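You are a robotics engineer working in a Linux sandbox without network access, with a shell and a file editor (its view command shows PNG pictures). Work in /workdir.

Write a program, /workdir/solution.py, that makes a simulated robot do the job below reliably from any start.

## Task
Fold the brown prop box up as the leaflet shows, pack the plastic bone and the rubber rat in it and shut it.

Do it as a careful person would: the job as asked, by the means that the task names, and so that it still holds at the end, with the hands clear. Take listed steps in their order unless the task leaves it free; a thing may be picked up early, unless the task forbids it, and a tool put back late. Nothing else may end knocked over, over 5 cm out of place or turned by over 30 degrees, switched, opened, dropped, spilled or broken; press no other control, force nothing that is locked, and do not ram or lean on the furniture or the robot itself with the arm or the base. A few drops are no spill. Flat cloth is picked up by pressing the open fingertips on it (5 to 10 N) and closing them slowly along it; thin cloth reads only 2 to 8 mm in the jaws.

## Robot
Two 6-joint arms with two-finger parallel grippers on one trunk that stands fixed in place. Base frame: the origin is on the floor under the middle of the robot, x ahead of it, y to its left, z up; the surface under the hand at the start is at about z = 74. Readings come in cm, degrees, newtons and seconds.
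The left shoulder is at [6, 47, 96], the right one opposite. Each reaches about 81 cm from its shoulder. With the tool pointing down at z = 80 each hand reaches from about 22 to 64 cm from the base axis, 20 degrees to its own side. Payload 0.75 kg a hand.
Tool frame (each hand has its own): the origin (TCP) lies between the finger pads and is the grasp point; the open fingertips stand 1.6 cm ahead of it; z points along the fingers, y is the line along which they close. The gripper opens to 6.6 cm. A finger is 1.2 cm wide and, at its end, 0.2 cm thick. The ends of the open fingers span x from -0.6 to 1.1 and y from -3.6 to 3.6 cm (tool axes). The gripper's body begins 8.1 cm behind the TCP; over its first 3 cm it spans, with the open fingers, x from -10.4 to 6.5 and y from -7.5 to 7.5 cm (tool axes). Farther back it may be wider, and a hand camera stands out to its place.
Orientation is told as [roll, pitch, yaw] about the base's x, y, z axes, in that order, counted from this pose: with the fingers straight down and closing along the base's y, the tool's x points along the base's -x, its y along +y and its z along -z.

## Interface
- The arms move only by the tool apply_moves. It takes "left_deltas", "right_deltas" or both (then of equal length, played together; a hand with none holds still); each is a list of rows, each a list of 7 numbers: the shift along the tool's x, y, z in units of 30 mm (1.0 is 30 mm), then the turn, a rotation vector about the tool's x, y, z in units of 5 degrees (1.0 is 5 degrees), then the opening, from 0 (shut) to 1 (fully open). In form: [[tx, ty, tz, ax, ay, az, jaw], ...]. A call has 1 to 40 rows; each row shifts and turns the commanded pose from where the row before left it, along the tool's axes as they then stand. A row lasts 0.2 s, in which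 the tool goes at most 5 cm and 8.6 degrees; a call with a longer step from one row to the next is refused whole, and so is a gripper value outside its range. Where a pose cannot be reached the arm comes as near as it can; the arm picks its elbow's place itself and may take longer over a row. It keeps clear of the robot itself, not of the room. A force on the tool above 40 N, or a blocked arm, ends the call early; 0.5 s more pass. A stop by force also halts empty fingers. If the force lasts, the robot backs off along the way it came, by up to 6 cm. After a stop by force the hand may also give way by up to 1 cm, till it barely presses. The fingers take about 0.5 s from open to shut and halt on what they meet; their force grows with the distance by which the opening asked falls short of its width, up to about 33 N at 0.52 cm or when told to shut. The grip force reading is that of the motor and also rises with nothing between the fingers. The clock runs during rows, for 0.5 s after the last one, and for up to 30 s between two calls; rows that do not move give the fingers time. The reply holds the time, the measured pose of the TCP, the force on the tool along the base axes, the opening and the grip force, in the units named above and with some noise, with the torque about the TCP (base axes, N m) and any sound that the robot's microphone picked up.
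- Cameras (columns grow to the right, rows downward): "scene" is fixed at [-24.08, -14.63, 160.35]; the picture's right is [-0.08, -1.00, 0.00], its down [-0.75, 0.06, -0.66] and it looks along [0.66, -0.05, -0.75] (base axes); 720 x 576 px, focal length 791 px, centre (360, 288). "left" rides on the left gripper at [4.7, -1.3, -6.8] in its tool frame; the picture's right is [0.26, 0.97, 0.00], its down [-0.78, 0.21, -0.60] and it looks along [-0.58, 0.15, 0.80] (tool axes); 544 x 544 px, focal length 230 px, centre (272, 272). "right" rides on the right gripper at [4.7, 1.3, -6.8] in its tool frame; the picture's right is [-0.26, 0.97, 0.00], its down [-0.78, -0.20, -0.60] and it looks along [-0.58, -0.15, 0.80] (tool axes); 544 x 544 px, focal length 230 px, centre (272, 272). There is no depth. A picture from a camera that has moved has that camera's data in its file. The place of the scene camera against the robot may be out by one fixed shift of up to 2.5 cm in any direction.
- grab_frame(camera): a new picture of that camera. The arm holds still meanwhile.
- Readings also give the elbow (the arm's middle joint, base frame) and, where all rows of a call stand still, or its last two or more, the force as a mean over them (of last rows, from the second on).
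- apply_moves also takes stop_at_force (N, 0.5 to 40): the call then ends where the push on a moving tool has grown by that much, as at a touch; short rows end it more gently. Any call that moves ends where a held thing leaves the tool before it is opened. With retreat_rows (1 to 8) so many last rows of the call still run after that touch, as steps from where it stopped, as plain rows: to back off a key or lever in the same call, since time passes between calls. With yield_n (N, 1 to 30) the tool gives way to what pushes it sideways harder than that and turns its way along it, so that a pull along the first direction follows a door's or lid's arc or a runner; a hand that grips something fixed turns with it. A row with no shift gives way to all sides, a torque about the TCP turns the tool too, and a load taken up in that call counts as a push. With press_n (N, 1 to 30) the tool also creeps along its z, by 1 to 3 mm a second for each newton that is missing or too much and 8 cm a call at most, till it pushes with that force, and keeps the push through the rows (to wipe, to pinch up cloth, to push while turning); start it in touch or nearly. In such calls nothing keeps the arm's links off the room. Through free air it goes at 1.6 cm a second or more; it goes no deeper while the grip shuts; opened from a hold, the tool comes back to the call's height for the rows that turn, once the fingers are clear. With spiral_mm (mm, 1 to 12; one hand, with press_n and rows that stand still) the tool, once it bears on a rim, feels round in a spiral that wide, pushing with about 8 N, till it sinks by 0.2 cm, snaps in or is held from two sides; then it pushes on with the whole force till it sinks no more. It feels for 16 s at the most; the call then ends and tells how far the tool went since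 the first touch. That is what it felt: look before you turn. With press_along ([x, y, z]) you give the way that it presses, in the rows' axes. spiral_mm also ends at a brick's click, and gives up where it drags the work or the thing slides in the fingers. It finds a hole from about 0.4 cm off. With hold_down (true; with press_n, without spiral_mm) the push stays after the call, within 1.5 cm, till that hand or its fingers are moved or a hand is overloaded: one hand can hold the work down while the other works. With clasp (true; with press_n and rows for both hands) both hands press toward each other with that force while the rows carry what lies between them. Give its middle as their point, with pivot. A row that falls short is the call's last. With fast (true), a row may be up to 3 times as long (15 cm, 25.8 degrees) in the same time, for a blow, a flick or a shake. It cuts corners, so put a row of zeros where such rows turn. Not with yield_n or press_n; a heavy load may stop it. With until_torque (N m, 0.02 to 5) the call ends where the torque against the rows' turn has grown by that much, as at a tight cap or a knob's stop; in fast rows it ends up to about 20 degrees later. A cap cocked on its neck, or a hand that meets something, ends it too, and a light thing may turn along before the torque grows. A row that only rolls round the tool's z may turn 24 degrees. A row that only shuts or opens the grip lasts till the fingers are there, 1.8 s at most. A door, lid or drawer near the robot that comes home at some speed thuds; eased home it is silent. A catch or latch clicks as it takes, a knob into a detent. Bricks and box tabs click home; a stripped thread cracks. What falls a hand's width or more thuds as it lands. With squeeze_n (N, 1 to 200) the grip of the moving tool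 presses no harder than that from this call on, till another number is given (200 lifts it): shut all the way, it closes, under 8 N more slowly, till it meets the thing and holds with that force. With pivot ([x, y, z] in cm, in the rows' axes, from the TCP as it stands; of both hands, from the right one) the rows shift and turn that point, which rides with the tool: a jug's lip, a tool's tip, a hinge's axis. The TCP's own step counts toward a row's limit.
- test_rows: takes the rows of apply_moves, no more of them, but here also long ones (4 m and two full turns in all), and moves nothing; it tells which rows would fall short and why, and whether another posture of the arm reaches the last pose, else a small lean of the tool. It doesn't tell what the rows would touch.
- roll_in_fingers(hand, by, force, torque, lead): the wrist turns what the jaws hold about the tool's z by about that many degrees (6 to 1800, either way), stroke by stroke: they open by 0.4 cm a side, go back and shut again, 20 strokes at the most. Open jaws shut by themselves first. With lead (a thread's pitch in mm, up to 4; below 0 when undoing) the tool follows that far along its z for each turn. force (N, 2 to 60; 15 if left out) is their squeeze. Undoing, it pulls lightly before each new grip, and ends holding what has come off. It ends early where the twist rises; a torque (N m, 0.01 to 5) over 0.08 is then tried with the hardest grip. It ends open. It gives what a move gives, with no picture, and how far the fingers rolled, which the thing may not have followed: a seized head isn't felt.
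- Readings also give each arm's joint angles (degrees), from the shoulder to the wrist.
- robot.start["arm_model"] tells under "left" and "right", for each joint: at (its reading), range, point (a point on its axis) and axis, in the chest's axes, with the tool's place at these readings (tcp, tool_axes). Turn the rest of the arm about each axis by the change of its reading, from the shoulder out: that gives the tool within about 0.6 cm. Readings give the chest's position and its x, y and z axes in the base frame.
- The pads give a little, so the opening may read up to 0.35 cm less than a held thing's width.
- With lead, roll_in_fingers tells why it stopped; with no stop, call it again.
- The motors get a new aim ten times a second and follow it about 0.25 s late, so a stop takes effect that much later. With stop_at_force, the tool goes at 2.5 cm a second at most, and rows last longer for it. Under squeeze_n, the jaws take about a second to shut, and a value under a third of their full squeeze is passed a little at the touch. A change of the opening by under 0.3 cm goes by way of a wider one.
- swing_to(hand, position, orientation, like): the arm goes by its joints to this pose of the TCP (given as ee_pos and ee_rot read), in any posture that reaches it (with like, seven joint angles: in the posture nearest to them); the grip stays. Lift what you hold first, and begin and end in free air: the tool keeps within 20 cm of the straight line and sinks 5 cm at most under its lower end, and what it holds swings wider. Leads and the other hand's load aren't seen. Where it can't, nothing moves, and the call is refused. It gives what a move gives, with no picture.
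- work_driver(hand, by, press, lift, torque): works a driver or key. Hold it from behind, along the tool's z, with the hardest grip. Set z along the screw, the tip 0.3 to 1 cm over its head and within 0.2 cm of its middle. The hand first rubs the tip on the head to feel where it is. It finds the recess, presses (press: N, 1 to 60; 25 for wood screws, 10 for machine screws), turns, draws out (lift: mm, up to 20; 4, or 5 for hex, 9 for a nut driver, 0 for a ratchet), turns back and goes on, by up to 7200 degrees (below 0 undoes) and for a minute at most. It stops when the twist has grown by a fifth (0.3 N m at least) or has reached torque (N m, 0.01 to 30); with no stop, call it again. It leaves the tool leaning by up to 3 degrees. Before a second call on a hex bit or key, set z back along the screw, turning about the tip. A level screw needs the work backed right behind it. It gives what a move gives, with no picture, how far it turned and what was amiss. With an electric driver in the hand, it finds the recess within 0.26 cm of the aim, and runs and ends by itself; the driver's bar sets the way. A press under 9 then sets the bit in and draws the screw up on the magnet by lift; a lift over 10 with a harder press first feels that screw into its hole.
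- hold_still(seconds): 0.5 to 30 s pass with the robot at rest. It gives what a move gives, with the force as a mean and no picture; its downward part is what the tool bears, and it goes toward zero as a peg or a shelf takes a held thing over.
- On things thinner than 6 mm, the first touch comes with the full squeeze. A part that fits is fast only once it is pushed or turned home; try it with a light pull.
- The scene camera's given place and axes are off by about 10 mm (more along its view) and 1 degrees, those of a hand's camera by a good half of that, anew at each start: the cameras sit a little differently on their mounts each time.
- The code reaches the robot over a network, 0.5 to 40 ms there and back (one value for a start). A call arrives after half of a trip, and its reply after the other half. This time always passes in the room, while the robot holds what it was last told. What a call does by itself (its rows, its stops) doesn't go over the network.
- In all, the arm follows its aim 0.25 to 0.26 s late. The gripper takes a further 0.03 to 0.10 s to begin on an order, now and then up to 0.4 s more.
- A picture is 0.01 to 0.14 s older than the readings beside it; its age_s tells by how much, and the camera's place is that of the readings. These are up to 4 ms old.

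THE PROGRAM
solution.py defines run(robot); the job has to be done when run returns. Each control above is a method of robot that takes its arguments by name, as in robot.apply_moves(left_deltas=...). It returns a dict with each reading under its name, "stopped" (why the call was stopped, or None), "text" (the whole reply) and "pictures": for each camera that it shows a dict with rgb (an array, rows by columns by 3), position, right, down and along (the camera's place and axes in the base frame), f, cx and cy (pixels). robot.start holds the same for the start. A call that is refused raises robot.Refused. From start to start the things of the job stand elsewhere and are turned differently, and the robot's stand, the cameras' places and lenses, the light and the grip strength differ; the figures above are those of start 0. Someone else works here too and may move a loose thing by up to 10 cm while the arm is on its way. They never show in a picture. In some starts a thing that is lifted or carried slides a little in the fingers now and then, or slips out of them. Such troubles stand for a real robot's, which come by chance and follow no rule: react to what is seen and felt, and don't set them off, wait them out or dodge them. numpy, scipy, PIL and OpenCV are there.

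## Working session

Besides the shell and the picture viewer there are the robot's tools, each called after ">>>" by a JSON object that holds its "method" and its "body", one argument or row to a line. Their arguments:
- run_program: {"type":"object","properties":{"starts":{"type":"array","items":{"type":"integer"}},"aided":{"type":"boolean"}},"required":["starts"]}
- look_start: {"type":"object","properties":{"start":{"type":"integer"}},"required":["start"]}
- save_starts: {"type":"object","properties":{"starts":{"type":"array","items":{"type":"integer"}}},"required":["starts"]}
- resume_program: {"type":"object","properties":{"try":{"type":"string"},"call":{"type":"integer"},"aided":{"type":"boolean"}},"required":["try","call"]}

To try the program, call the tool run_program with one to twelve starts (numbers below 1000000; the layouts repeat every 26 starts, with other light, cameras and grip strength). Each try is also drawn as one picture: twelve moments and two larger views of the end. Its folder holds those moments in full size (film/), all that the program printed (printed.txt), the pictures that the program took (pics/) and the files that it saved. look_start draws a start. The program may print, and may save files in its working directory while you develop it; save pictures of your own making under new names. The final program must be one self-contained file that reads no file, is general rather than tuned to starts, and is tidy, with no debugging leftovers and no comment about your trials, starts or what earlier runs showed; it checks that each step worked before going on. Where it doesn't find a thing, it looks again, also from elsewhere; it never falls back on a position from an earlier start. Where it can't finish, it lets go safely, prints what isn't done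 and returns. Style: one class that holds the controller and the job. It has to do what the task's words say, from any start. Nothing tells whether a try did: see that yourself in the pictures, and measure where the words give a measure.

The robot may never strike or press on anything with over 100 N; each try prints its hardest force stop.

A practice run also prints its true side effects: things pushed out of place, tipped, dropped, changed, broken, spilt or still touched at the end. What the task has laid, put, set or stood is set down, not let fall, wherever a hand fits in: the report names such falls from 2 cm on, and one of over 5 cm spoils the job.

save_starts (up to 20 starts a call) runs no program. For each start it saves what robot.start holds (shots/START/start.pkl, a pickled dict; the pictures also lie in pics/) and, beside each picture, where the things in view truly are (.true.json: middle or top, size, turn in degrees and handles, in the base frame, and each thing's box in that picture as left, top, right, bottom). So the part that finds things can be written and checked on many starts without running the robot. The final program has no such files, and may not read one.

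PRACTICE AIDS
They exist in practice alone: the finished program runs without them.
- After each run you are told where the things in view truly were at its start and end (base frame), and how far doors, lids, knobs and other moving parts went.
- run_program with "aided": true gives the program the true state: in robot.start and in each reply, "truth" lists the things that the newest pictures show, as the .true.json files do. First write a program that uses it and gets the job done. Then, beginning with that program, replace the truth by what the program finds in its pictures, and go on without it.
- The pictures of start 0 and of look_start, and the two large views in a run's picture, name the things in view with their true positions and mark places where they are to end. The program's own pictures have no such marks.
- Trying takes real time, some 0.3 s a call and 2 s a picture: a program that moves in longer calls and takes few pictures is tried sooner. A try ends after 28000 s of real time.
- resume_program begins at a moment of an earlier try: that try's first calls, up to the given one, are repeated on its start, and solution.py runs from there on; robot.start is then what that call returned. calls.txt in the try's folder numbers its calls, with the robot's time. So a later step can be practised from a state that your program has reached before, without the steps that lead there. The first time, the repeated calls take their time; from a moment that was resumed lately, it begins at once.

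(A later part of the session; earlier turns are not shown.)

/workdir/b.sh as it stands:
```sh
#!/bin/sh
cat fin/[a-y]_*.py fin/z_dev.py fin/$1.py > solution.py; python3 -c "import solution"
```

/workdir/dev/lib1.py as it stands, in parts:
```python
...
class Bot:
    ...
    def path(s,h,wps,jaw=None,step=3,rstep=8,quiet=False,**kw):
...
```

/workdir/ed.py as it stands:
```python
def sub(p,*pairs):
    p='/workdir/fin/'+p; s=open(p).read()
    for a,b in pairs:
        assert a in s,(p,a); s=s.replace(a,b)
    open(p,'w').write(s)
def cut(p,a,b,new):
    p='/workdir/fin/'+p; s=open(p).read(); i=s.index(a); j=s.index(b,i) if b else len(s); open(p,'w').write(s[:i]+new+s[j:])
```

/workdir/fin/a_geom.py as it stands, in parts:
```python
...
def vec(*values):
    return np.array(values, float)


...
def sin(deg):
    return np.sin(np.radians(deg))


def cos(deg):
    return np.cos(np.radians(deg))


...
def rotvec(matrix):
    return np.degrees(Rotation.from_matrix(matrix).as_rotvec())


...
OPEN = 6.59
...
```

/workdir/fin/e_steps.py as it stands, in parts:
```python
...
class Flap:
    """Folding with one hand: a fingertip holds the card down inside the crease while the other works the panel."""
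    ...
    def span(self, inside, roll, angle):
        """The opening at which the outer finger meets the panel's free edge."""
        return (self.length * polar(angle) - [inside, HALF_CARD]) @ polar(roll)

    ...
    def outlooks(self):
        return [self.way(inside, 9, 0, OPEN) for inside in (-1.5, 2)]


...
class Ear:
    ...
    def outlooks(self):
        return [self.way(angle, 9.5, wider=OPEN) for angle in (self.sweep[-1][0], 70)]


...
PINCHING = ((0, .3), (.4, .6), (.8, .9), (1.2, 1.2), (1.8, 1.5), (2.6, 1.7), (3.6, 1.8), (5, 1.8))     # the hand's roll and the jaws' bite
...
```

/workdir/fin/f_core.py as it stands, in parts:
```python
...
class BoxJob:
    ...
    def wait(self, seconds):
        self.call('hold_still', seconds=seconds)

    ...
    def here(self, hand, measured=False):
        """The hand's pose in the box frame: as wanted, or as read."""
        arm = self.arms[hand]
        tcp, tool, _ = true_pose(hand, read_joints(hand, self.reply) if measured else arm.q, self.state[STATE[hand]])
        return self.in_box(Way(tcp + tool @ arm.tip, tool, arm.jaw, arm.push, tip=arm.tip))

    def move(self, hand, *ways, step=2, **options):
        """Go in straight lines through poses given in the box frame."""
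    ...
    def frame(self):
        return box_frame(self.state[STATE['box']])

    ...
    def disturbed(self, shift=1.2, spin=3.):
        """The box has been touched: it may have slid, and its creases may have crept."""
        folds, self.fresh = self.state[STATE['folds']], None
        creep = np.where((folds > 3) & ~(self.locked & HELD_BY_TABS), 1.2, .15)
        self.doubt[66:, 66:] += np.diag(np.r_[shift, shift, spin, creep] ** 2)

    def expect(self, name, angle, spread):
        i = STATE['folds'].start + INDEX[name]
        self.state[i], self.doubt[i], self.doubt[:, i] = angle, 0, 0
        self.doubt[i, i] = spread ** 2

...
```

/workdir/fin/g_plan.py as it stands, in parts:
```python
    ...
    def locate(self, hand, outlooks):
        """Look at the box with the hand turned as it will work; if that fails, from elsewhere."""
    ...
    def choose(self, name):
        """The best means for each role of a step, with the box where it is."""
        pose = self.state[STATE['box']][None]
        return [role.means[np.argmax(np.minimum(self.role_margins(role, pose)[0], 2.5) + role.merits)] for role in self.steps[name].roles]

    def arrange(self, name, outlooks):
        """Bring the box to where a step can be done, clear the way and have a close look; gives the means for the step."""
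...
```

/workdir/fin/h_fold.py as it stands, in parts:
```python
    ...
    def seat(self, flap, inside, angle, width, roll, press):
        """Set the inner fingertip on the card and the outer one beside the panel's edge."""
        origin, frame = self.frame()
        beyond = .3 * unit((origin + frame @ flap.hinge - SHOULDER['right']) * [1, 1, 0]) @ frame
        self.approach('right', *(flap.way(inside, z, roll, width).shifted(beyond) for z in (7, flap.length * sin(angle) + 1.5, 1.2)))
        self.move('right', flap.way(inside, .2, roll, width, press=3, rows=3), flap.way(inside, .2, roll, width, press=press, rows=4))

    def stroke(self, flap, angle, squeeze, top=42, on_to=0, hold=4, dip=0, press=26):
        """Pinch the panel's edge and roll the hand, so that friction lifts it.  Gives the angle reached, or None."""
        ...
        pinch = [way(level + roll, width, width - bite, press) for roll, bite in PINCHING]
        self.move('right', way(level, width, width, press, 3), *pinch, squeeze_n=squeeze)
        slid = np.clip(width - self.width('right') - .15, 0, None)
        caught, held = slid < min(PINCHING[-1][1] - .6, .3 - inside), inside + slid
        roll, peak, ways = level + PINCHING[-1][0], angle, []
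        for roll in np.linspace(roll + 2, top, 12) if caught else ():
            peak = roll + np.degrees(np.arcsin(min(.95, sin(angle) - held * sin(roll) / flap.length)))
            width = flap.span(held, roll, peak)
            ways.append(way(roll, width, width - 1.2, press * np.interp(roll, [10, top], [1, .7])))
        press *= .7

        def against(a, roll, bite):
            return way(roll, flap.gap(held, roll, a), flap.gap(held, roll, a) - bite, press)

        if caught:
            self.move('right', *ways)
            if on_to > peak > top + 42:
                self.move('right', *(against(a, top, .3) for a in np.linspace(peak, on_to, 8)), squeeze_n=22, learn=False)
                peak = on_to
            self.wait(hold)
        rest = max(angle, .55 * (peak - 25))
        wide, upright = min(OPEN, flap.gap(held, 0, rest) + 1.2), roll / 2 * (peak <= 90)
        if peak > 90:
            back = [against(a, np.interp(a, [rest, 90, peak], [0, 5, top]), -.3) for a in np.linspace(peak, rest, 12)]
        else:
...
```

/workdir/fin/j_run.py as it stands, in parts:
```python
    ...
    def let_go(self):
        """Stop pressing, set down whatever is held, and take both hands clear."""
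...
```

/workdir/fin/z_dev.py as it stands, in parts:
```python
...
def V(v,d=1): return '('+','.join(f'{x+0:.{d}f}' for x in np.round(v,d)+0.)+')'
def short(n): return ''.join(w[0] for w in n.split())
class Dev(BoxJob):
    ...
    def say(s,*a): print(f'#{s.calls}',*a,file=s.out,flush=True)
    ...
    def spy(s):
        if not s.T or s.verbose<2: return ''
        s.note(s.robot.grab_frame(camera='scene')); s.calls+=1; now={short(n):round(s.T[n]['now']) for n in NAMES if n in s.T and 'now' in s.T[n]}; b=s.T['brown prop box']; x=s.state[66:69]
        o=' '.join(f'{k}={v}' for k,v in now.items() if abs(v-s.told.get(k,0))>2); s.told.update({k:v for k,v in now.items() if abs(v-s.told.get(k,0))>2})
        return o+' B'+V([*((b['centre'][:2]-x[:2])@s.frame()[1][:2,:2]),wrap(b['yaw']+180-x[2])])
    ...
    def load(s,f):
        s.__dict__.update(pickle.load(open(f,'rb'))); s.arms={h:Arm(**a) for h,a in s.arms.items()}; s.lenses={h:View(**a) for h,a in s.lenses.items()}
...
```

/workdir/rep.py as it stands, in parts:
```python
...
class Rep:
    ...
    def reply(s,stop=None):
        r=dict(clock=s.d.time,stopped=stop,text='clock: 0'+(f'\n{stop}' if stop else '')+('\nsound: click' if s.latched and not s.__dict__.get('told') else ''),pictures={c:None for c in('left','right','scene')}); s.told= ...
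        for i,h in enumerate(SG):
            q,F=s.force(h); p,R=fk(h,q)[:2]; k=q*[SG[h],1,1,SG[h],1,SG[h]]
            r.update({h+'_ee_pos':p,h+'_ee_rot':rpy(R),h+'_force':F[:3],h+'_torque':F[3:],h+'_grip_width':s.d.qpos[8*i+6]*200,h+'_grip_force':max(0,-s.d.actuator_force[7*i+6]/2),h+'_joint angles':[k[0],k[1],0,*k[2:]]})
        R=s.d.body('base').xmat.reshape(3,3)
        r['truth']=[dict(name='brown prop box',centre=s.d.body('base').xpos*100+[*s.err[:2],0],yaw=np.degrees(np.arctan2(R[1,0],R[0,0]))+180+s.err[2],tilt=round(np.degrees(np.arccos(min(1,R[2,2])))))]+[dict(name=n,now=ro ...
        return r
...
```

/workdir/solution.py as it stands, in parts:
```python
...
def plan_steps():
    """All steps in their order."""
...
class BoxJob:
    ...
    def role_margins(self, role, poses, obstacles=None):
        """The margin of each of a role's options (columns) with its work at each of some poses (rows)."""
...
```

>>> {"method": "resume_program", "body": {
  "try": "058_start7",
  "call": 486,
  "aided": true
}}

```text
start 7: the program ran to its end; ended at 1263 s after 56 calls; force stops 0; side effects: none; picture: runs/061_start7/film.png
truly, at the start (base frame, cm): brown prop box middle [49.1, -19.3, 74.1], turned 168.0 degrees; plastic bone middle [43.5, 10.1, 75.2], turned 59.0 degrees; brown prop box inside top [49.1, -19.5, 74.3], turned 168.0 degrees; rubber rat middle [57.7, 8.7, 75.3], turned 136.0 degrees; brown prop box right back ear middle [36.5, -28.0, 74.1], turned to 0.0 degrees (shut 90.0, open 0.0); brown prop box back wall middle [46.8, -30.2, 74.1], turned to -0.0 degrees (shut 90.0, open 0.0); brown prop box right lid wing middle [35.2, -38.9, 74.1], turned to 0.0 degrees (shut 90.0, open 0.0); brown prop box right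 side middle [38.7, -17.1, 74.1], turned to 0.0 degrees (shut 90.0, open 0.0); brown prop box lid middle [44.6, -40.6, 74.1], turned to 0.0 degrees (shut 90.0, open 0.0); brown prop box right front ear middle [41.0, -6.1, 74.1], turned to -0.0 degrees (shut 90.0, open 0.0); brown prop box left back ear middle [57.2, -32.3, 74.1], turned to 0.0 degrees (shut 90.0, open 0.0); brown prop box left lid wing middle [54.0, -42.9, 74.1], turned to 0.0 degrees (shut 90.0, open 0.0); brown prop box lid flap middle [42.6, -50.5, 74.1], turned to 0.0 degrees (shut 90.0, open 0.0); brown prop box left side middle [59.5, -21.5, 74.1], turned to 0.0 degrees (shut 90.0, open 0.0); brown prop box inner wall middle [52.5, -3.0, 74.1], turned to 0.0 degrees (shut 90.0, open 0.0); brown prop box front wall middle [51.4, -8.4, 74.1], turned to -0.0 degrees (shut 90.0, open 0.0)
truly, at the end (base frame, cm): brown prop box middle [39.0, -7.3, 74.2], turned -171.0 degrees; plastic bone middle [45.4, 14.6, 75.2], turned 119.0 degrees; brown prop box inside top [39.1, -7.5, 74.3], turned -171.0 degrees; rubber rat middle [57.7, 8.7, 75.3], turned 136.0 degrees; brown prop box left lid wing middle [52.0, -27.5, 74.6], turned to 13.3 degrees (shut 90.0, open 0.0); brown prop box lid middle [42.5, -28.7, 74.1], turned to 0.0 degrees (shut 90.0, open 0.0); brown prop box lid flap middle [44.1, -38.7, 74.2], turned to 0.3 degrees (shut 90.0, open 0.0); brown prop box left back ear middle [45.8, -15.0, 76.6], turned to 83.2 degrees (shut 90.0, open 0.0); brown prop box back wall middle [40.8, -18.3, 74.2], turned to -0.0 degrees (shut 90.0, open 0.0); brown prop box right lid wing middle [33.1, -30.6, 74.2], turned to 0.6 degrees (shut 90.0, open 0.0); brown prop box right back ear middle [35.1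, -16.7, 76.6], turned to 83.1 degrees (shut 90.0, open 0.0); brown prop box left side middle [47.1, -6.0, 76.6], turned to 89.7 degrees (shut 90.0, open 0.0); brown prop box right side middle [31.0, -8.6, 76.6], turned to 89.7 degrees (shut 90.0, open 0.0); brown prop box left front ear middle [42.9, 1.8, 76.6], turned to 89.6 degrees (shut 90.0, open 0.0); brown prop box wall top middle [37.7, 1.0, 79.0], turned to 93.9 degrees (shut 90.0, open 0.0); brown prop box inner wall middle [37.8, 0.6, 76.6], turned to 85.3 degrees (shut 90.0, open 0.0)
truly, parts that move: brown prop box right back ear turns from 90 (shut) to 0 (open) degrees: 0 at the start, 0 to 83.2 on the way, 83.1 at the end; brown prop box back wall turns from 90 (shut) to 0 (open) degrees: -0 at the start, -0.1 to -0 on the way, -0 at the end; brown prop box right lid wing turns from 90 (shut) to 0 (open) degrees: 0 at the start, 0 to 0.6 on the way, 0.6 at the end; brown prop box right side turns from 90 (shut) to 0 (open) degrees: 0 at the start, 0 to 89.8 on the way, 89.7 at the end; brown prop box lid turns from 90 (shut) to 0 (open) degrees: 0 at the start, 0 to 0.1 on the way, 0 at the end; brown prop box right front ear turns from 90 (shut) to 0 (open) degrees: -0 at the start, -0 to -0 on the way, -0 at the end; brown prop box left back ear turns from 90 (shut) to 0 (open) degrees: 0 at the start, 0 to 83.3 on the way, 83.2 at the end; brown prop box left lid wing turns from 90 (shut) to 0 (open) degrees: 0 at the start, 0 to 13.3 on the way, 13.3 at the end
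```

```bash
cd /workdir; cut -c1-150 runs/061*/log.txt
```

```text
#488   look r ok 105:0.88 (40,-8,10)e(0.1,-0.1,-0.6) 
#488 EXP dip 0 angle 0.3 (0.0,1.0,0.0) 18 -1
#488  stroke 0 sq11 (0,1) 18 -1
#490     r (9.8,-23.1,1.6) e(0.3,0.2,0.6) r(0.3,-0.8,0.1) j6.6 w6.6 F(1,-1,5) ls=90 lfe=90 rfe=90 fw=89 wt=94 iw=85 B(-0.1,0.2,0.6)
#492     r (9.3,-23.2,-0.1) e(0.1,0.1,-0.2) r(0.4,-0.3,0.0) j6.6 w6.6 F(19,2,27)  B(-0.1,0.2,0.6)
#494     r (8.8,-23.3,0.2) e(0.0,0.0,-0.2) r(0.0,0.2,-0.7) j3.9 w5.7 F(20,2,11) llw=7 B(-0.1,0.2,-0.4)
#496     r (7.5,-23.5,1.4) e(-0.3,-0.2,-0.5) r(0.1,1.3,-1.0) j3.8 w3.6 F(0,0,20) llw=0 B(-0.2,0.1,0.6)
#499     r (9.4,-23.2,7.1) e(0.2,0.1,0.1) r(0.1,-0.2,-0.4) j6.6 w6.6 F(-18,-1,2)  B(-0.3,0.2,-0.4)
#499 peak 59.5262124670094
#501   look r ok 111:0.95 (40,-7,10)e(0.1,0.0,0.3) llw=2~3/0
#501 EXP dip -1 angle 0.4 (0.0,1.0,0.0) 18 -1
#501  stroke 0 sq11 (0,1) 18 -1
#503     r (9.7,-23.2,1.0) e(0.2,0.0,0.0) r(0.2,-0.2,0.0) j6.6 w6.6 F(0,1,5)  B(-0.1,0.1,-0.3)
#505     r (9.5,-23.4,-0.1) e(0.2,-0.1,-0.1) r(0.3,-0.7,0.4) j6.6 w6.5 F(0,-2,32)  B(-0.1,0.1,-0.3)
#507     r (8.8,-23.5,0.1) e(0.0,-0.2,-0.2) r(-0.2,0.0,-0.5) j3.9 w5.5 F(21,2,12) llw=6 B(0.0,0.0,-0.3)
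#509     r (7.5,-23.6,1.4) e(-0.3,-0.3,-0.5) r(-0.1,1.5,-1.2) j3.8 w3.7 F(-1,-1,26) llw=0 B(-0.1,0.2,-0.3)
#512     r (9.3,-23.2,6.9) e(0.0,0.1,-0.1) r(0.2,0.0,-0.4) j6.6 w6.6 F(-18,-1,2)  B(-0.3,0.4,-0.3)
#512 peak 58.94666017704351
#514   look r ok 105:0.94 (39,-7,10)e(0.1,-0.1,-0.2) llw=2~3/0
#516   look r ok 104:0.81 106:0.90 (39,-7,10)e(0.1,-0.1,-0.2) ls=90~1/90 rs=90~1/90 lfe=90~2/90 rfe=90~2/90 lbe=81~1/83 rbe=80~1/83 fw=88~1/89 wt=92~2
#516 EXP dip 0 angle 0.4 (0.0,-1.0,0.0) 12 -1
#516  stroke 0 sq11 (0,-1) 12 -1
#518     r (9.4,-23.4,1.0) e(-0.1,-0.1,-0.1) r(0.3,-0.3,-0.1) j6.6 w6.6 F(-1,0,5)  B(-0.1,0.1,0.2)
#520     r (9.2,-23.4,-0.1) e(0.0,-0.1,-0.1) r(-0.1,-0.1,-0.4) j6.6 w6.5 F(5,1,30)  B(-0.1,0.1,0.2)
#522     r (8.8,-23.4,0.2) e(0.0,-0.1,-0.1) r(0.4,0.4,-0.2) j3.9 w5.7 F(19,3,15) llw=7 B(-0.1,0.1,0.2)
#524     r (7.5,-23.3,1.4) e(-0.3,0.0,-0.5) r(-0.1,0.6,0.1) j3.8 w3.6 F(-2,-2,24) llw=1 B(0.0,0.1,0.2)
#527     r (9.2,-23.2,7.0) e(0.0,0.1,0.0) r(0.2,0.2,-0.2) j6.6 w6.6 F(-18,-5,2)  B(-0.2,0.0,0.2)
#527 peak 59.6315378231058
#529   look r ok 113:0.84 (39,-7,9)e(0.2,-0.1,-0.6) llw=1~3/1
#529 EXP dip 0 angle 1.1 (0.0,-1.0,0.0) 12 -1
#529  stroke 1 sq11 (0,-1) 12 -1
#531     r (9.6,-23.2,1.0) e(0.1,0.0,-0.1) r(0.1,-0.2,-0.3) j6.6 w6.6 F(3,1,4)  B(-0.2,0.1,0.6)
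#533     r (9.3,-23.3,-0.1) e(0.1,0.0,-0.1) r(0.1,-0.2,-0.2) j6.6 w6.6 F(12,3,30)  B(-0.2,0.1,0.6)
#535     r (8.8,-23.3,0.2) e(0.0,0.0,-0.1) r(0.5,0.1,-0.3) j3.9 w5.6 F(19,4,13) llw=8 B(-0.2,0.1,0.6)
#537     r (7.5,-23.3,1.4) e(-0.3,0.0,-0.5) r(0.1,0.8,0.2) j3.8 w3.6 F(-1,-1,24) llw=13 B(-0.2,0.1,-0.4)
#540     r (9.3,-23.3,7.1) e(0.0,0.0,0.1) r(0.2,0.1,-0.1) j6.6 w6.6 F(-17,-5,2)  B(-0.3,0.0,-0.4)
#540 peak 60.37395703979777
#542   look r ok 113:0.85 (39,-7,9)e(0.2,-0.1,0.1) llw=15~4/13
```

```bash
cd /workdir; python3 - <<'E'
from ed import *
sub('h_fold.py',("width - 1.2, press * np.interp(roll, [10, top], [1, .7])","width - 1.8, press * np.interp(roll, [10, top], [1, .7])"),
("            self.move('right', *ways)\n            if on_to","            for k in range(4): self.move('right', *ways[3*k:3*k+3], squeeze_n=squeeze + FIRM)\n            if on_to"))
E
cat > fin/x3.py <<'E'
FIRM=5
def run(robot):
    s=Dev(robot); s.load('/workdir/runs/058_start7/state486.pkl')
    name='left lid wing'
    for dip in (0,0,0):
        s.verbose=0
        flap,=s.arrange(name,Flap.outlooks); s.verbose=2
        angle=s.T[name]['now']
        if angle>55: break
        s.say('peak',s.stroke(flap,angle,11,dip=dip,on_to=125)); s.verbose=0
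        s.disturbed(); s.expect(name,s.T[name]['now'],4); s.locate('right', flap.outlooks()); s.expect(name,s.T[name]['now'],1)
E
./b.sh x3
```

```text
(no output)
```

>>> {"method": "resume_program", "body": {
  "try": "058_start7",
  "call": 486,
  "aided": true
}}

```text
start 7: the program ran to its end; ended at 1246 s after 61 calls; force stops 0; side effects: none; picture: runs/062_start7/film.png
truly, at the start (base frame, cm): brown prop box middle [49.1, -19.3, 74.1], turned 168.0 degrees; plastic bone middle [43.5, 10.1, 75.2], turned 59.0 degrees; brown prop box inside top [49.1, -19.5, 74.3], turned 168.0 degrees; rubber rat middle [57.7, 8.7, 75.3], turned 136.0 degrees; brown prop box right back ear middle [36.5, -28.0, 74.1], turned to 0.0 degrees (shut 90.0, open 0.0); brown prop box back wall middle [46.8, -30.2, 74.1], turned to -0.0 degrees (shut 90.0, open 0.0); brown prop box right lid wing middle [35.2, -38.9, 74.1], turned to 0.0 degrees (shut 90.0, open 0.0); brown prop box right side middle [38.7, -17.1, 74.1], turned to 0.0 degrees (shut 90.0, open 0.0); brown prop box lid middle [44.6, -40.6, 74.1], turned to 0.0 degrees (shut 90.0, open 0.0); brown prop box right front ear middle [41.0, -6.1, 74.1], turned to -0.0 degrees (shut 90.0, open 0.0); brown prop box left back ear middle [57.2, -32.3, 74.1], turned to 0.0 degrees (shut 90.0, open 0.0); brown prop box left lid wing middle [54.0, -42.9, 74.1], turned to 0.0 degrees (shut 90.0, open 0.0); brown prop box lid flap middle [42.6, -50.5, 74.1], turned to 0.0 degrees (shut 90.0, open 0.0); brown prop box left side middle [59.5, -21.5, 74.1], turned to 0.0 degrees (shut 90.0, open 0.0); brown prop box inner wall middle [52.5, -3.0, 74.1], turned to 0.0 degrees (shut 90.0, open 0.0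); brown prop box front wall middle [51.4, -8.4, 74.1], turned to -0.0 degrees (shut 90.0, open 0.0)
truly, at the end (base frame, cm): brown prop box middle [38.3, -7.0, 74.2], turned -173.0 degrees; plastic bone middle [45.4, 14.6, 75.2], turned 119.0 degrees; brown prop box inside top [38.3, -7.2, 74.3], turned -173.0 degrees; rubber rat middle [57.7, 8.7, 75.3], turned 136.0 degrees; brown prop box left lid wing middle [50.7, -27.6, 74.2], turned to 1.9 degrees (shut 90.0, open 0.0); brown prop box lid middle [41.1, -28.5, 74.1], turned to 0.1 degrees (shut 90.0, open 0.0); brown prop box left back ear middle [44.8, -14.9, 76.6], turned to 83.2 degrees (shut 90.0, open 0.0); brown prop box lid flap middle [42.4, -38.6, 74.2], turned to 0.2 degrees (shut 90.0, open 0.0); brown prop box back wall middle [39.7, -18.0, 74.2], turned to -0.1 degrees (shut 90.0, open 0.0); brown prop box right lid wing middle [31.6, -30.1, 74.2], turned to 0.9 degrees (shut 90.0, open 0.0); brown prop box right back ear middle [34.0, -16.3, 76.6], turned to 83.1 degrees (shut 90.0, open 0.0); brown prop box left side middle [46.4, -5.9, 76.6], turned to 89.7 degrees (shut 90.0, open 0.0); brown prop box right side middle [30.2, -8.1, 76.6], turned to 89.7 degrees (shut 90.0, open 0.0); brown prop box wall top middle [37.2, 1.3, 79.0], turned to 93.9 degrees (shut 90.0, open 0.0); brown prop box inner wall middle [37.2, 0.9, 76.6], turned to 85.2 degrees (shut 90.0, open 0.0); brown prop box front wall middle [37.2, 1.6, 76.6], turned to 89.4 degrees (shut 90.0, open 0.0)
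truly, parts that move: brown prop box right back ear turns from 90 (shut) to 0 (open) degrees: 0 at the start, 0 to 83.2 on the way, 83.1 at the end; brown prop box back wall turns from 90 (shut) to 0 (open) degrees: -0 at the start, -0.1 to -0 on the way, -0.1 at the end; brown prop box right lid wing turns from 90 (shut) to 0 (open) degrees: 0 at the start, 0 to 0.9 on the way, 0.9 at the end; brown prop box right side turns from 90 (shut) to 0 (open) degrees: 0 at the start, 0 to 89.8 on the way, 89.7 at the end; brown prop box lid turns from 90 (shut) to 0 (open) degrees: 0 at the start, 0 to 0.1 on the way, 0.1 at the end; brown prop box right front ear turns from 90 (shut) to 0 (open) degrees: -0 at the start, -0 to -0 on the way, -0 at the end; brown prop box left back ear turns from 90 (shut) to 0 (open) degrees: 0 at the start, 0 to 83.3 on the way, 83.2 at the end; brown prop box left lid wing turns from 90 (shut) to 0 (open) degrees: 0 at the start, 0 to 7.6 on the way, 1.9 at the end
```

```bash
cd /workdir; cut -c1-130 runs/062*/log.txt | grep -v "j6.6 w6"
```

```text
#488   look r ok 105:0.89 (40,-8,10)e(0.1,-0.1,-0.6) 
#488  stroke 0 sq11 (0,1) 18 -1
#494     r (8.8,-23.3,0.2) e(0.0,0.0,-0.2) r(-0.3,0.2,-0.3) j3.9 w5.7 F(21,2,11) llw=7 B(-0.1,0.2,-0.4)
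#496     r (8.1,-23.4,0.4) e(-0.6,-0.1,-0.3) r(0.0,1.0,0.0) j3.9 w3.9 F(11,-1,14) llw=0 B(-0.3,0.2,-0.4)
#498     r (8.0,-23.4,0.8) e(-0.5,-0.1,-0.5) r(0.5,1.4,0.0) j3.7 w3.7 F(14,-1,7)  B(-0.2,0.2,-0.4)
#500     r (7.9,-23.4,1.1) e(-0.3,-0.1,-0.5) r(0.0,1.0,-0.6) j3.5 w3.4 F(9,0,3)  B(-0.2,0.2,-0.4)
#502     r (7.4,-23.6,1.2) e(-0.4,-0.3,-0.7) r(-0.2,1.4,-0.6) j3.2 w3.1 F(5,0,19)  B(-0.3,0.2,-0.4)
#505 peak 59.5262124670094
#507   look r ok 108:0.94 (39,-7,10)e(0.1,0.0,-0.2) llw=2~3/0
#509   look r ok 110:0.85 (39,-7,10)e(0.1,-0.1,-0.3) 
#509  stroke 0 sq11 (0,-1) 12 -1
#515     r (8.8,-23.4,0.2) e(0.0,-0.1,-0.1) r(0.6,-0.1,-0.2) j3.9 w5.6 F(20,3,11) llw=7 B(-0.1,0.1,0.3)
#517     r (8.1,-23.4,0.5) e(-0.6,-0.1,-0.3) r(0.1,0.9,-0.4) j3.9 w3.9 F(7,1,14) llw=0 B(-0.3,0.1,-0.7)
#519     r (7.9,-23.4,0.8) e(-0.6,-0.1,-0.4) r(0.0,1.0,-0.6) j3.7 w3.7 F(12,4,10)  B(-0.3,0.1,-0.7)
#521     r (7.7,-23.4,1.1) e(-0.4,-0.1,-0.5) r(0.2,0.8,-0.2) j3.5 w3.5 F(8,3,7)  B(-0.3,0.1,-0.7)
#523     r (7.6,-23.3,1.4) e(-0.2,0.0,-0.5) r(0.2,0.8,0.1) j3.2 w3.4 F(7,-3,19)  B(-0.3,0.1,-0.7)
#526 peak 59.6315378231058
#528   look r ok 108:0.82 (39,-7,9)e(0.1,-0.1,-0.4) llw=0~3/0
#528  stroke 0 sq11 (0,-1) 12 -1
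#534     r (8.7,-23.3,0.2) e(-0.1,0.0,-0.1) r(0.5,-0.1,-0.2) j3.9 w5.6 F(20,4,13) llw=8 B(-0.2,0.2,0.4)
#536     r (8.0,-23.4,0.5) e(-0.7,-0.1,-0.3) r(0.1,0.7,-0.3) j3.9 w3.8 F(7,0,13) llw=2 B(-0.5,0.2,-0.6)
#538     r (7.9,-23.4,0.8) e(-0.5,-0.1,-0.4) r(0.1,1.1,-0.5) j3.7 w3.6 F(10,5,11)  B(-0.5,0.1,-0.6)
#540     r (7.8,-23.4,1.1) e(-0.4,-0.1,-0.5) r(0.5,0.8,-0.3) j3.5 w3.4 F(9,2,6)  B(-0.5,0.1,-0.6)
#542     r (7.5,-23.4,1.3) e(-0.3,-0.1,-0.6) r(0.2,1.2,-0.2) j3.2 w3.1 F(6,-1,18)  B(-0.5,0.1,-0.6)
#545 peak 59.6315378231058
#547   look r ok 106:0.82 100:0.80 (38,-7,7)e(0.2,-0.1,0.3) ls=90~0/90 rs=91~1/90 lfe=90~2/90 rfe=90~2/90 lbe=81~2/83 rbe=80~2/83 
```

```bash
cd /workdir; cat > fin/x3.py <<'E'
def trial(s,name,P=0,S=11,press=24,dip=-.6,n=7,top=13,**ch):
    flap=replace(s.choose(name)[0],**ch); s.locate('right',flap.outlooks())
    angle=s.T[name]['now']
    inside = max(-2.4, flap.length * cos(angle) + .85 - OPEN)
    level = dip - np.degrees(.22 / flap.span(inside, 0, angle))
    width, way = flap.span(inside, level, angle), partial(flap.way, inside, .2)
    s.seat(flap, inside, angle, min(OPEN, width + 1), level, press)
    side=lambda w:replace(w,push=w.push-P*flap.out)
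    s.move('right', way(level, width, width, press, 3), side(way(level, width, width - 1.2, press)), side(way(level, width, width - 1.2, press, 5)), squeeze_n=S)
    w0=s.width('right'); g0=s.reply['right_grip_force']; F0=s.frame()[1].T@s.reply['right_force']
    ways=[]
    for roll in np.linspace(level,top,n+1)[1:]:
        peak = roll + np.degrees(np.arcsin(min(.95, sin(angle) - inside * sin(roll) / flap.length)))
        width = flap.span(inside, roll, peak); ways.append(side(way(roll, width, width - 1.2, press)))
    s.move('right',*ways); h=s.here('right',True); F=s.frame()[1].T@s.reply['right_force']; w1=s.width('right'); g1=s.reply['right_grip_force']
    s.verbose=2; s.told={n:round(t.get('now',0)) for n,t in s.T.items()}; b=s.spy().split('B')[1]; s.verbose=0
    s.say('EXP',short(name),dict(P=P,S=S,N=press,dip=dip,n=n),V(flap.along[:2],0),flap.slant,flap.corner,f'{angle:.0f}->{s.T[name]["now"]:.0f} w{w0:.1f},{w1:.1f} g{g0:.0f},{g1:.0f}',V(F0,0),V(F,0),'e'+V(h.p-ways[-1].p),b)
    s.move('right',way(top,width,press=press),way(top,OPEN,press=15,rows=3),way(4,OPEN,press=5,rows=3),flap.way(inside,7,0,OPEN),learn=False)
    s.disturbed(); s.locate('right',flap.outlooks()); s.expect(name,s.T[name]['now'],1)
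def run(robot):
    s=Dev(robot); s.load('/workdir/runs/058_start7/state486.pkl')
    name='left lid wing'; s.arrange(name,Flap.outlooks)
    for k in (dict(),dict(P=-6),dict(S=7),dict(press=14,S=8),dict(P=6),dict(slant=4),dict(corner=1),dict(n=2),dict(S=20,P=5)):
        try: trial(s,name,**k)
        except Stuck as e: s.say('EXP',k,e); s.let_go()
    for k in (dict(),dict(corner=-1)):
        try: trial(s,'right lid wing',**k)
        except Stuck as e: s.say('EXP',k,e); s.let_go()
E
./b.sh x3
```

```text
(no output)
```

>>> {"method": "resume_program", "body": {
  "try": "058_start7",
  "call": 486,
  "aided": true
}}

```text
start 7: the program ran to its end; ended at 1386 s after 100 calls; force stops 0; side effects: none; picture: runs/063_start7/film.png
truly, at the start (base frame, cm): brown prop box middle [49.1, -19.3, 74.1], turned 168.0 degrees; plastic bone middle [43.5, 10.1, 75.2], turned 59.0 degrees; brown prop box inside top [49.1, -19.5, 74.3], turned 168.0 degrees; rubber rat middle [57.7, 8.7, 75.3], turned 136.0 degrees; brown prop box right back ear middle [36.5, -28.0, 74.1], turned to 0.0 degrees (shut 90.0, open 0.0); brown prop box back wall middle [46.8, -30.2, 74.1], turned to -0.0 degrees (shut 90.0, open 0.0); brown prop box right lid wing middle [35.2, -38.9, 74.1], turned to 0.0 degrees (shut 90.0, open 0.0); brown prop box right side middle [38.7, -17.1, 74.1], turned to 0.0 degrees (shut 90.0, open 0.0); brown prop box lid middle [44.6, -40.6, 74.1], turned to 0.0 degrees (shut 90.0, open 0.0); brown prop box right front ear middle [41.0, -6.1, 74.1], turned to -0.0 degrees (shut 90.0, open 0.0); brown prop box left back ear middle [57.2, -32.3, 74.1], turned to 0.0 degrees (shut 90.0, open 0.0); brown prop box left lid wing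 middle [54.0, -42.9, 74.1], turned to 0.0 degrees (shut 90.0, open 0.0); brown prop box lid flap middle [42.6, -50.5, 74.1], turned to 0.0 degrees (shut 90.0, open 0.0); brown prop box left side middle [59.5, -21.5, 74.1], turned to 0.0 degrees (shut 90.0, open 0.0); brown prop box inner wall middle [52.5, -3.0, 74.1], turned to 0.0 degrees (shut 90.0, open 0.0); brown prop box front wall middle [51.4, -8.4, 74.1], turned to -0.0 degrees (shut 90.0, open 0.0)
truly, at the end (base frame, cm): brown prop box middle [34.1, -6.3, 74.2], turned -179.0 degrees; plastic bone middle [45.4, 14.6, 75.2], turned 119.0 degrees; brown prop box inside top [34.1, -6.5, 74.3], turned -179.0 degrees; rubber rat middle [57.7, 8.7, 75.3], turned 136.0 degrees; brown prop box right back ear middle [28.7, -15.0, 76.6], turned to 83.1 degrees (shut 90.0, open 0.0); brown prop box right lid wing middle [24.7, -28.5, 74.2], turned to 0.7 degrees (shut 90.0, open 0.0); brown prop box lid middle [34.3, -28.0, 74.1], turned to 0.0 degrees (shut 90.0, open 0.0); brown prop box back wall middle [34.2, -17.4, 74.2], turned to -0.0 degrees (shut 90.0, open 0.0); brown prop box left back ear middle [39.6, -14.9, 76.6], turned to 83.2 degrees (shut 90.0, open 0.0); brown prop box lid flap middle [34.4, -38.2, 74.2], turned to 0.4 degrees (shut 90.0, open 0.0); brown prop box right side middle [25.9, -6.4, 76.6], turned to 89.7 degrees (shut 90.0, open 0.0); brown prop box left lid wing middle [43.9, -28.2, 74.5], turned to 11.0 degrees (shut 90.0, open 0.0); brown prop box left side middle [42.2, -6.2, 76.6], turned to 89.6 degrees (shut 90.0, open 0.0); brown prop box wall top middle [34.0, 2.1, 79.0], turned to 93.8 degrees (shut 90.0, open 0.0); brown prop box inner wall middle [34.0, 1.7, 76.6],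 turned to 85.3 degrees (shut 90.0, open 0.0); brown prop box front wall middle [33.9, 2.4, 76.6], turned to 89.4 degrees (shut 90.0, open 0.0)
truly, parts that move: brown prop box right back ear turns from 90 (shut) to 0 (open) degrees: 0 at the start, 0 to 83.2 on the way, 83.1 at the end; brown prop box back wall turns from 90 (shut) to 0 (open) degrees: -0 at the start, -0.2 to -0 on the way, -0 at the end; brown prop box right lid wing turns from 90 (shut) to 0 (open) degrees: 0 at the start, 0 to 0.8 on the way, 0.7 at the end; brown prop box right side turns from 90 (shut) to 0 (open) degrees: 0 at the start, 0 to 89.8 on the way, 89.7 at the end; brown prop box lid turns from 90 (shut) to 0 (open) degrees: 0 at the start, 0 to 0.2 on the way, 0 at the end; brown prop box right front ear turns from 90 (shut) to 0 (open) degrees: -0 at the start, -0 to -0 on the way, -0 at the end; brown prop box left back ear turns from 90 (shut) to 0 (open) degrees: 0 at the start, 0 to 83.3 on the way, 83.2 at the end; brown prop box left lid wing turns from 90 (shut) to 0 (open) degrees: 0 at the start, 0 to 30.9 on the way, 11 at the end
```

```bash
cd /workdir; grep -E "EXP|!" runs/063*/log.txt | tr -d "'" | cut -c1-190
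```

```text
#493 EXP llw {P: 0, S: 11, N: 24, dip: -0.6, n: 7} (0,1) 18 -1 0->0 w5.3,4.7 g9,0 (14,1,10) (14,-1,9) e(-0.4,-0.1,-0.2) (-0.5,0.2,-0.4)
#503 EXP llw {P: -6, S: 11, N: 24, dip: -0.6, n: 7} (0,-1) 12 -1 0->3 w5.1,4.3 g9,0 (0,1,7) (17,4,6) e(0.2,0.0,-0.2) (-0.1,0.1,-0.9)
#511 EXP llw {P: 0, S: 7, N: 24, dip: -0.6, n: 7} (0,-1) 12 -1 3->4 w5.5,4.4 g7,0 (12,2,9) (12,5,14) e(-0.7,0.0,-0.3) (-0.4,0.1,-0.1)
#519 EXP llw {P: 0, S: 8, N: 14, dip: -0.6, n: 7} (0,-1) 12 -1 4->6 w4.6,4.5 g0,0 (0,-1,0) (16,6,0) e(-0.3,0.2,-0.2) (-0.5,0.4,-0.7)
#527 EXP llw {P: 6, S: 11, N: 24, dip: -0.6, n: 7} (0,-1) 12 -1 6->20 w4.7,4.6 g4,2 (5,-2,12) (18,7,14) e(-0.7,0.2,-0.2) (-1.2,0.4,-0.9)
#535 EXP llw {P: 0, S: 11, N: 24, dip: -0.6, n: 7} (0,-1) 4 -1 4->25 w5.4,5.2 g8,8 (6,0,9) (17,5,11) e(-0.2,-0.2,-0.1) (-0.4,0.1,-0.1)
#545 EXP llw {P: 0, S: 11, N: 24, dip: -0.6, n: 7} (0,-1) 12 1 7->29 w5.6,5.5 g10,10 (10,3,11) (16,4,12) e(-0.1,0.0,-0.1) (-0.3,0.0,-0.1)
#555 EXP llw {P: 0, S: 11, N: 24, dip: -0.6, n: 2} (0,-1) 12 -1 10->31 w5.4,5.1 g9,7 (14,5,10) (12,4,10) e(0.0,0.1,-0.1) (-0.3,0.1,-0.4)
#563 EXP llw {P: 5, S: 20, N: 24, dip: -0.6, n: 7} (0,-1) 12 -1 12->11 w4.6,4.2 g5,0 (14,3,11) (15,7,11) e(-0.8,0.1,-0.3) (-1.2,0.3,-0.5)
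#570   ! right OUT: row 1 (row 1: the arm would meet the robots body; short by 0.7 cm and 1.0 degrees) (-9.0,-23.0,1.6)
#573 EXP rlw {P: 0, S: 11, N: 24, dip: -0.6, n: 7} (0,1) 12 1 1->1 w4.5,4.5 g0,0 (-7,-5,2) (-10,-5,4) e(0.7,0.7,1.4) (-0.1,0.1,0.4)
#580   ! right OUT: row 2 (row 2: the arm would meet the robots body; short by 0.4 cm and 0.0 degrees) (-8.6,-23.4,1.7)
#583 EXP rlw {P: 0, S: 11, N: 24, dip: -0.6, n: 7} (0,1) 12 -1 1->1 w4.5,4.5 g0,0 (-3,-3,6) (-9,-4,3) e(0.9,0.7,1.6) (-0.2,0.0,0.9)
```

```bash
cd /workdir; python3 - <<'E'
import re,glob,collections
K={2:'ls',3:'rs',8:'wt',10:'llw',11:'rlw',12:'lf'}
R=collections.defaultdict(list)
for f in sorted(glob.glob('runs/05[5-8]*/log.txt')):
    st=0; now={}; pend=None
    for l in open(f):
        m=re.search(r'== (\d+) ',l)
        if m: st=int(m[1]); pend=None
        m=re.search(r'stroke (\S+) sq(\d+) (\S+) (\d+) (-?1)',l)
        if m and st in K: pend=(m[3],m[4],m[5],now.get(K[st],0))
        if 'look' in l:
            for k,v in re.findall(r'(\w+)=-?\d+~\d+/(-?\d+)',l): now[k]=int(v)
            if pend: 
                if pend[3]<20: R[(K[st],pend[2],pend[1],pend[0])].append(f'{pend[3]}>{now.get(K[st],0)}')
                pend=None
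for k in sorted(R): print(*k,':',' '.join(R[k])[:150])
E
cat > /tmp/t.py <<'E'
import sys; sys.path.insert(0,'/workdir')
from solution import *
import pickle
s=BoxJob.__new__(BoxJob); s.room=None; st=plan_steps()
for name,pose in (('left side',(38,-24,6)),('left side',(44,-24,6)),('left lid wing',(40,-10,6)),('right lid wing',(40,-10,0)),('inner wall',(40,-24,12))):
    r=st[name].roles[0]; m=s.role_margins(r,np.array([pose],float))[0]
    print(name,pose,[(tuple(f.along[:2].astype(int).tolist()),f.slant,f.corner,round(float(x),1)) for f,x in zip(r.means,m)])
E
python3 /tmp/t.py
```

```text
lf -1 12 (-1,0) : 0>24 0>35
lf 1 12 (1,0) : 0>33
llw -1 12 (0,-1) : 0>15 15>33 3>11 11>24 0>0 0>1 1>1 1>1 1>1 1>0 0>1 1>1 1>1 1>0 0>1 1>1 1>1 1>1 1>1 1>1 1>0 0>1 1>0 0>1 1>1 1>0 0>1 1>1 1>1 1>2 2>3 15>8 7>14 14>8 8>7 7
llw -1 12 (0,1) : 7>7
llw -1 18 (0,-1) : 0>3 0>12 12>7 7>7
llw -1 18 (0,1) : 7>7 7>6 6>6 6>15 8>7 7>7 0>0 0>0
llw 1 12 (0,-1) : 0>0
ls -1 10 (0,-1) : 0>11 11>26 0>16 16>30 4>20 12>16 16>29 15>27 12>16 16>29 11>11 11>11 11>11 11>11 11>11 0>13 13>22 0>16 16>28 10>33 0>5 5>17 17>28
ls -1 10 (0,1) : 10>10 10>10
ls 1 10 (0,1) : 0>0 0>6 6>24 0>4 0>0 0>3 3>23 0>10
ls 1 16 (0,1) : 0>2 2>3 3>10 0>0
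rlw 1 12 (0,-1) : 0>34 0>35 0>2 2>32
rs 1 10 (0,-1) : 0>27 0>26 0>27 0>28 0>27 0>25
rs 1 10 (0,1) : 0>21
wt -1 12 (-1,0) : 1>0 0>1 2>3 3>5 5>5 5>5 5>6 6>6 6>8 8>8 8>11
wt 1 12 (1,0) : 0>1 1>2 2>3 3>3 0>2 2>2 2>2 2>2 2>4 4>5 5>6 6>6 6>6 6>6 6>6 0>1 1>2 2>4 4>4 4>5 0>1 1>2 2>2 2>2 2>2 2>2 2>2 2>2
wt 1 17 (1,0) : 0>2
left side (38, -24, 6) [((0, 1), 10, 1, -1.2), ((0, 1), 10, -1, -10.3), ((0, 1), 16, 1, -10.7), ((0, 1), 16, -1, -1.7), ((0, -1), 10, 1, -8.2), ((0, -1), 10, -1, 2.8), ((0, -1), 16, 1, -8.6), ((0, -1), 16, -1, 1.8)]
left side (44, -24, 6) [((0, 1), 10, 1, -0.3), ((0, 1), 10, -1, -9.2), ((0, 1), 16, 1, -9.8), ((0, 1), 16, -1, -0.3), ((0, -1), 10, 1, -11.2), ((0, -1), 10, -1, -2.3), ((0, -1), 16, 1, -12.0), ((0, -1), 16, -1, -3.2)]
left lid wing (40, -10, 6) [((0, 1), 12, 1, -9.7), ((0, 1), 12, -1, -0.6), ((0, 1), 18, 1, -8.1), ((0, 1), 18, -1, 1.0), ((0, -1), 12, 1, -6.5), ((0, -1), 12, -1, 3.2), ((0, -1), 18, 1, -7.5), ((0, -1), 18, -1, 2.6)]
right lid wing (40, -10, 0) [((0, -1), 12, 1, 3.1), ((0, -1), 12, -1, 3.1), ((0, -1), 18, 1, 3.1), ((0, -1), 18, -1, 3.1), ((0, 1), 12, 1, 1.0), ((0, 1), 12, -1, 1.0), ((0, 1), 18, 1, 1.6), ((0, 1), 18, -1, 1.6)]
inner wall (40, -24, 12) [((1, 0), 12, 1, 2.4), ((1, 0), 12, -1, -7.8), ((1, 0), 17, 1, 0.6), ((1, 0), 17, -1, -8.5), ((-1, 0), 12, 1, -10.8), ((-1, 0), 12, -1, 0.9), ((-1, 0), 17, 1, -11.1), ((-1, 0), 17, -1, -0.5)]
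```

```bash
cd /workdir; cat > fin/x3.py <<'E'
def trial(s,name,P=0,S=11,press=26,dip=-.5,top=8,toe=0,**ch):
    flap=replace(s.choose(name)[0],**{**dict(along=vec(0,-1,0),slant=12,corner=-1),**ch}); s.locate('right',flap.outlooks())
    flap=replace(flap,along=flap.along*cos(toe)+flap.out*sin(toe),out=flap.out*cos(toe)-flap.along*sin(toe))
    angle=s.T[name]['now']
    inside = max(-2.4, flap.length * cos(angle) + .85 - OPEN)
    level = dip - np.degrees(.22 / flap.span(inside, 0, angle))
    width, way = flap.span(inside, level, angle), partial(flap.way, inside, .2)
    s.seat(flap, inside, angle, min(OPEN, width + 1), level, press)
    side=lambda w:replace(w,push=w.push-P*flap.out)
    ways=[way(level + roll, width, width - bite, press) for roll, bite in PINCHING]+[way(r,width,width-1.8,press) for r in np.linspace(level+5,top,4)[1:]]
    s.move('right', way(level, width, width, press, 3), *map(side,ways), squeeze_n=S); w0=s.width('right'); s.wait(2)
    h=s.here('right',True); w1=s.width('right'); g1=s.reply['right_grip_force']
    s.verbose=2; b=s.spy().split('B')[1]; s.verbose=0
    s.say('EXP',f'P{P} S{S} d{dip} toe{toe} sl{flap.slant} c{flap.corner} {angle:.1f}->{s.T[name]["now"]:.1f} w{w0:.1f},{w1:.1f} g{g1:.0f}','e'+V(h.p-ways[-1].p),'r'+V(rotvec(h.R@ways[-1].R.T)),b)
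    s.move('right',way(top,width,press=press),way(top,OPEN,press=15,rows=3),way(4,OPEN,press=5,rows=3),flap.way(inside,5,0,OPEN),learn=False)
    s.disturbed(); s.locate('right',flap.outlooks()); s.expect(name,s.T[name]['now'],1)
def run(robot):
    s=Dev(robot); s.load('/workdir/runs/058_start7/state486.pkl')
    name='left lid wing'; s.arrange(name,Flap.outlooks)
    for k in (dict(),dict(toe=-5),dict(toe=5),dict(slant=4),dict(slant=24),dict(dip=-1.6),dict(slant=0),dict(P=-4,S=14),dict(corner=1),dict()):
        try: trial(s,name,**k)
        except Stuck as e: s.say('EXP',k,e); s.let_go()
E
./b.sh x3
```

```text
(no output)
```

>>> {"method": "resume_program", "body": {
  "try": "058_start7",
  "call": 486,
  "aided": true
}}

```text
start 7: the program ran to its end; ended at 1349 s after 92 calls; force stops 4, the hardest at 42 N; side effects: none; picture: runs/064_start7/film.png
truly, at the start (base frame, cm): brown prop box middle [49.1, -19.3, 74.1], turned 168.0 degrees; plastic bone middle [43.5, 10.1, 75.2], turned 59.0 degrees; brown prop box inside top [49.1, -19.5, 74.3], turned 168.0 degrees; rubber rat middle [57.7, 8.7, 75.3], turned 136.0 degrees; brown prop box right back ear middle [36.5, -28.0, 74.1], turned to 0.0 degrees (shut 90.0, open 0.0); brown prop box back wall middle [46.8, -30.2, 74.1], turned to -0.0 degrees (shut 90.0, open 0.0); brown prop box right lid wing middle [35.2, -38.9, 74.1], turned to 0.0 degrees (shut 90.0, open 0.0); brown prop box right side middle [38.7, -17.1, 74.1], turned to 0.0 degrees (shut 90.0, open 0.0); brown prop box lid middle [44.6, -40.6, 74.1], turned to 0.0 degrees (shut 90.0, open 0.0); brown prop box right front ear middle [41.0, -6.1, 74.1], turned to -0.0 degrees (shut 90.0, open 0.0);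 brown prop box left back ear middle [57.2, -32.3, 74.1], turned to 0.0 degrees (shut 90.0, open 0.0); brown prop box left lid wing middle [54.0, -42.9, 74.1], turned to 0.0 degrees (shut 90.0, open 0.0); brown prop box lid flap middle [42.6, -50.5, 74.1], turned to 0.0 degrees (shut 90.0, open 0.0); brown prop box left side middle [59.5, -21.5, 74.1], turned to 0.0 degrees (shut 90.0, open 0.0); brown prop box inner wall middle [52.5, -3.0, 74.1], turned to 0.0 degrees (shut 90.0, open 0.0); brown prop box front wall middle [51.4, -8.4, 74.1], turned to -0.0 degrees (shut 90.0, open 0.0)
truly, at the end (base frame, cm): brown prop box middle [36.1, -6.2, 74.2], turned 178.0 degrees; plastic bone middle [45.4, 14.6, 75.2], turned 119.0 degrees; brown prop box inside top [36.1, -6.4, 74.3], turned 178.0 degrees; rubber rat middle [57.7, 8.7, 75.3], turned 136.0 degrees; brown prop box left lid wing middle [45.0, -28.5, 74.2], turned to 2.8 degrees (shut 90.0, open 0.0); brown prop box lid middle [35.4, -27.9, 74.1], turned to 0.0 degrees (shut 90.0, open 0.0); brown prop box lid flap middle [35.1, -38.0, 74.2], turned to 0.3 degrees (shut 90.0, open 0.0); brown prop box left back ear middle [41.2, -15.0, 76.6], turned to 83.2 degrees (shut 90.0, open 0.0); brown prop box back wall middle [35.7, -17.3, 74.2], turned to -0.1 degrees (shut 90.0, open 0.0); brown prop box right lid wing middle [25.8, -27.9, 74.2], turned to 0.7 degrees (shut 90.0, open 0.0); brown prop box right back ear middle [30.4, -14.7, 76.6], turned to 83.1 degrees (shut 90.0, open 0.0); brown prop box left side middle [44.2, -6.5, 76.6], turned to 89.6 degrees (shut 90.0, open 0.0); brown prop box right side middle [27.9, -5.9, 76.6], turned to 89.7 degrees (shut 90.0, open 0.0); brown prop box left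 front ear middle [41.6, 2.0, 76.6], turned to 89.6 degrees (shut 90.0, open 0.0); brown prop box wall top middle [36.4, 2.2, 79.0], turned to 93.8 degrees (shut 90.0, open 0.0); brown prop box inner wall middle [36.3, 1.8, 76.6], turned to 85.3 degrees (shut 90.0, open 0.0)
truly, parts that move: brown prop box right back ear turns from 90 (shut) to 0 (open) degrees: 0 at the start, 0 to 83.2 on the way, 83.1 at the end; brown prop box back wall turns from 90 (shut) to 0 (open) degrees: -0 at the start, -0.2 to 0.1 on the way, -0.1 at the end; brown prop box right lid wing turns from 90 (shut) to 0 (open) degrees: 0 at the start, 0 to 0.7 on the way, 0.7 at the end; brown prop box right side turns from 90 (shut) to 0 (open) degrees: 0 at the start, 0 to 89.8 on the way, 89.7 at the end; brown prop box lid turns from 90 (shut) to 0 (open) degrees: 0 at the start, -0.1 to 0.2 on the way, 0 at the end; brown prop box right front ear turns from 90 (shut) to 0 (open) degrees: -0 at the start, -0 to -0 on the way, -0 at the end; brown prop box left back ear turns from 90 (shut) to 0 (open) degrees: 0 at the start, 0 to 83.3 on the way, 83.2 at the end; brown prop box left lid wing turns from 90 (shut) to 0 (open) degrees: 0 at the start, -0.1 to 15.5 on the way, 2.8 at the end
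```

```bash
cd /workdir; grep -E "EXP|!" runs/064*/log.txt | tr -d "'" | cut -c1-190
```

```text
#495 EXP P0 S11 d-0.5 toe0 sl12 c-1 0.3->14.2 w5.6,5.6 g10 e(-0.3,0.0,-0.1) r(0.6,0.4,-0.2) (-0.4,0.2,0.6)
#503 EXP P0 S11 d-0.5 toe-5 sl12 c-1 0.3->1.2 w4.0,4.0 g1 e(-0.8,0.1,-0.3) r(0.2,1.6,-0.2) (0.1,0.3,-1.2)
#511 EXP P0 S11 d-0.5 toe5 sl12 c-1 1.2->15.3 w5.6,5.6 g9 e(-0.2,0.0,-0.1) r(0.4,0.6,-0.2) (-0.4,0.1,0.3)
#512   ! right OUT: row 1 (row 1: the arm cant take that pose from this posture; short by 0.0 cm and 3.0 degrees) (8.7,-23.2,0.6)
#516   ! stopped in row 3 (right): F at 40 N  (8.6,-23.6,0.3)
#520 EXP P0 S11 d-0.5 toe0 sl4 c-1 2.1->1.4 w3.8,3.8 g0 e(-0.5,-0.3,-0.2) r(0.1,0.4,-0.1) (0.1,0.4,-0.6)
#521   ! right OUT: row 1 (row 1: the arm cant take that pose from this posture; short by 0.0 cm and 3.0 degrees) (8.5,-23.5,0.6)
#525   ! stopped in row 5 (right): F at 42 N  (8.4,-23.7,0.2)
#529 EXP P0 S11 d-0.5 toe0 sl24 c-1 1.4->1.3 w3.9,3.9 g0 e(-0.1,-0.1,-0.2) r(1.0,0.3,0.1) (0.0,0.6,1.1)
#537 EXP P0 S11 d-1.6 toe0 sl12 c-1 1.4->15.0 w5.3,5.3 g10 e(-0.2,-0.1,-0.1) r(0.7,0.1,-0.1) (-0.5,-0.1,-0.3)
#538   ! right OUT: row 1 (row 1: the arm cant take that pose from this posture; short by 0.0 cm and 3.0 degrees) (8.7,-23.4,0.6)
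#542   ! stopped in row 3 (right): F at 40 N  (8.5,-23.4,0.4)
#546 EXP P0 S11 d-0.5 toe0 sl0 c-1 2.7->1.7 w3.8,3.8 g0 e(-0.4,-0.3,-0.1) r(-0.3,0.4,-0.2) (0.2,0.4,-0.2)
#547   ! right OUT: row 1 (row 1: the arm cant take that pose from this posture; short by 0.0 cm and 3.0 degrees) (8.6,-23.5,0.6)
#551   ! stopped in row 5 (right): F at 40 N  (8.6,-23.6,0.3)
#555 EXP P-4 S14 d-0.5 toe0 sl12 c-1 1.7->1.6 w3.8,3.8 g0 e(0.3,-0.3,-0.2) r(0.7,-0.3,-0.3) (0.1,0.4,0.4)
#565 EXP P0 S11 d-0.5 toe0 sl12 c1 1.8->14.3 w5.5,5.5 g9 e(0.0,-0.1,0.0) r(0.4,0.0,-0.2) (-0.3,0.1,0.0)
#575 EXP P0 S11 d-0.5 toe0 sl12 c-1 2.5->14.2 w5.4,5.4 g10 e(0.0,-0.1,-0.1) r(0.5,0.1,-0.2) (-0.3,-0.1,0.3)
```

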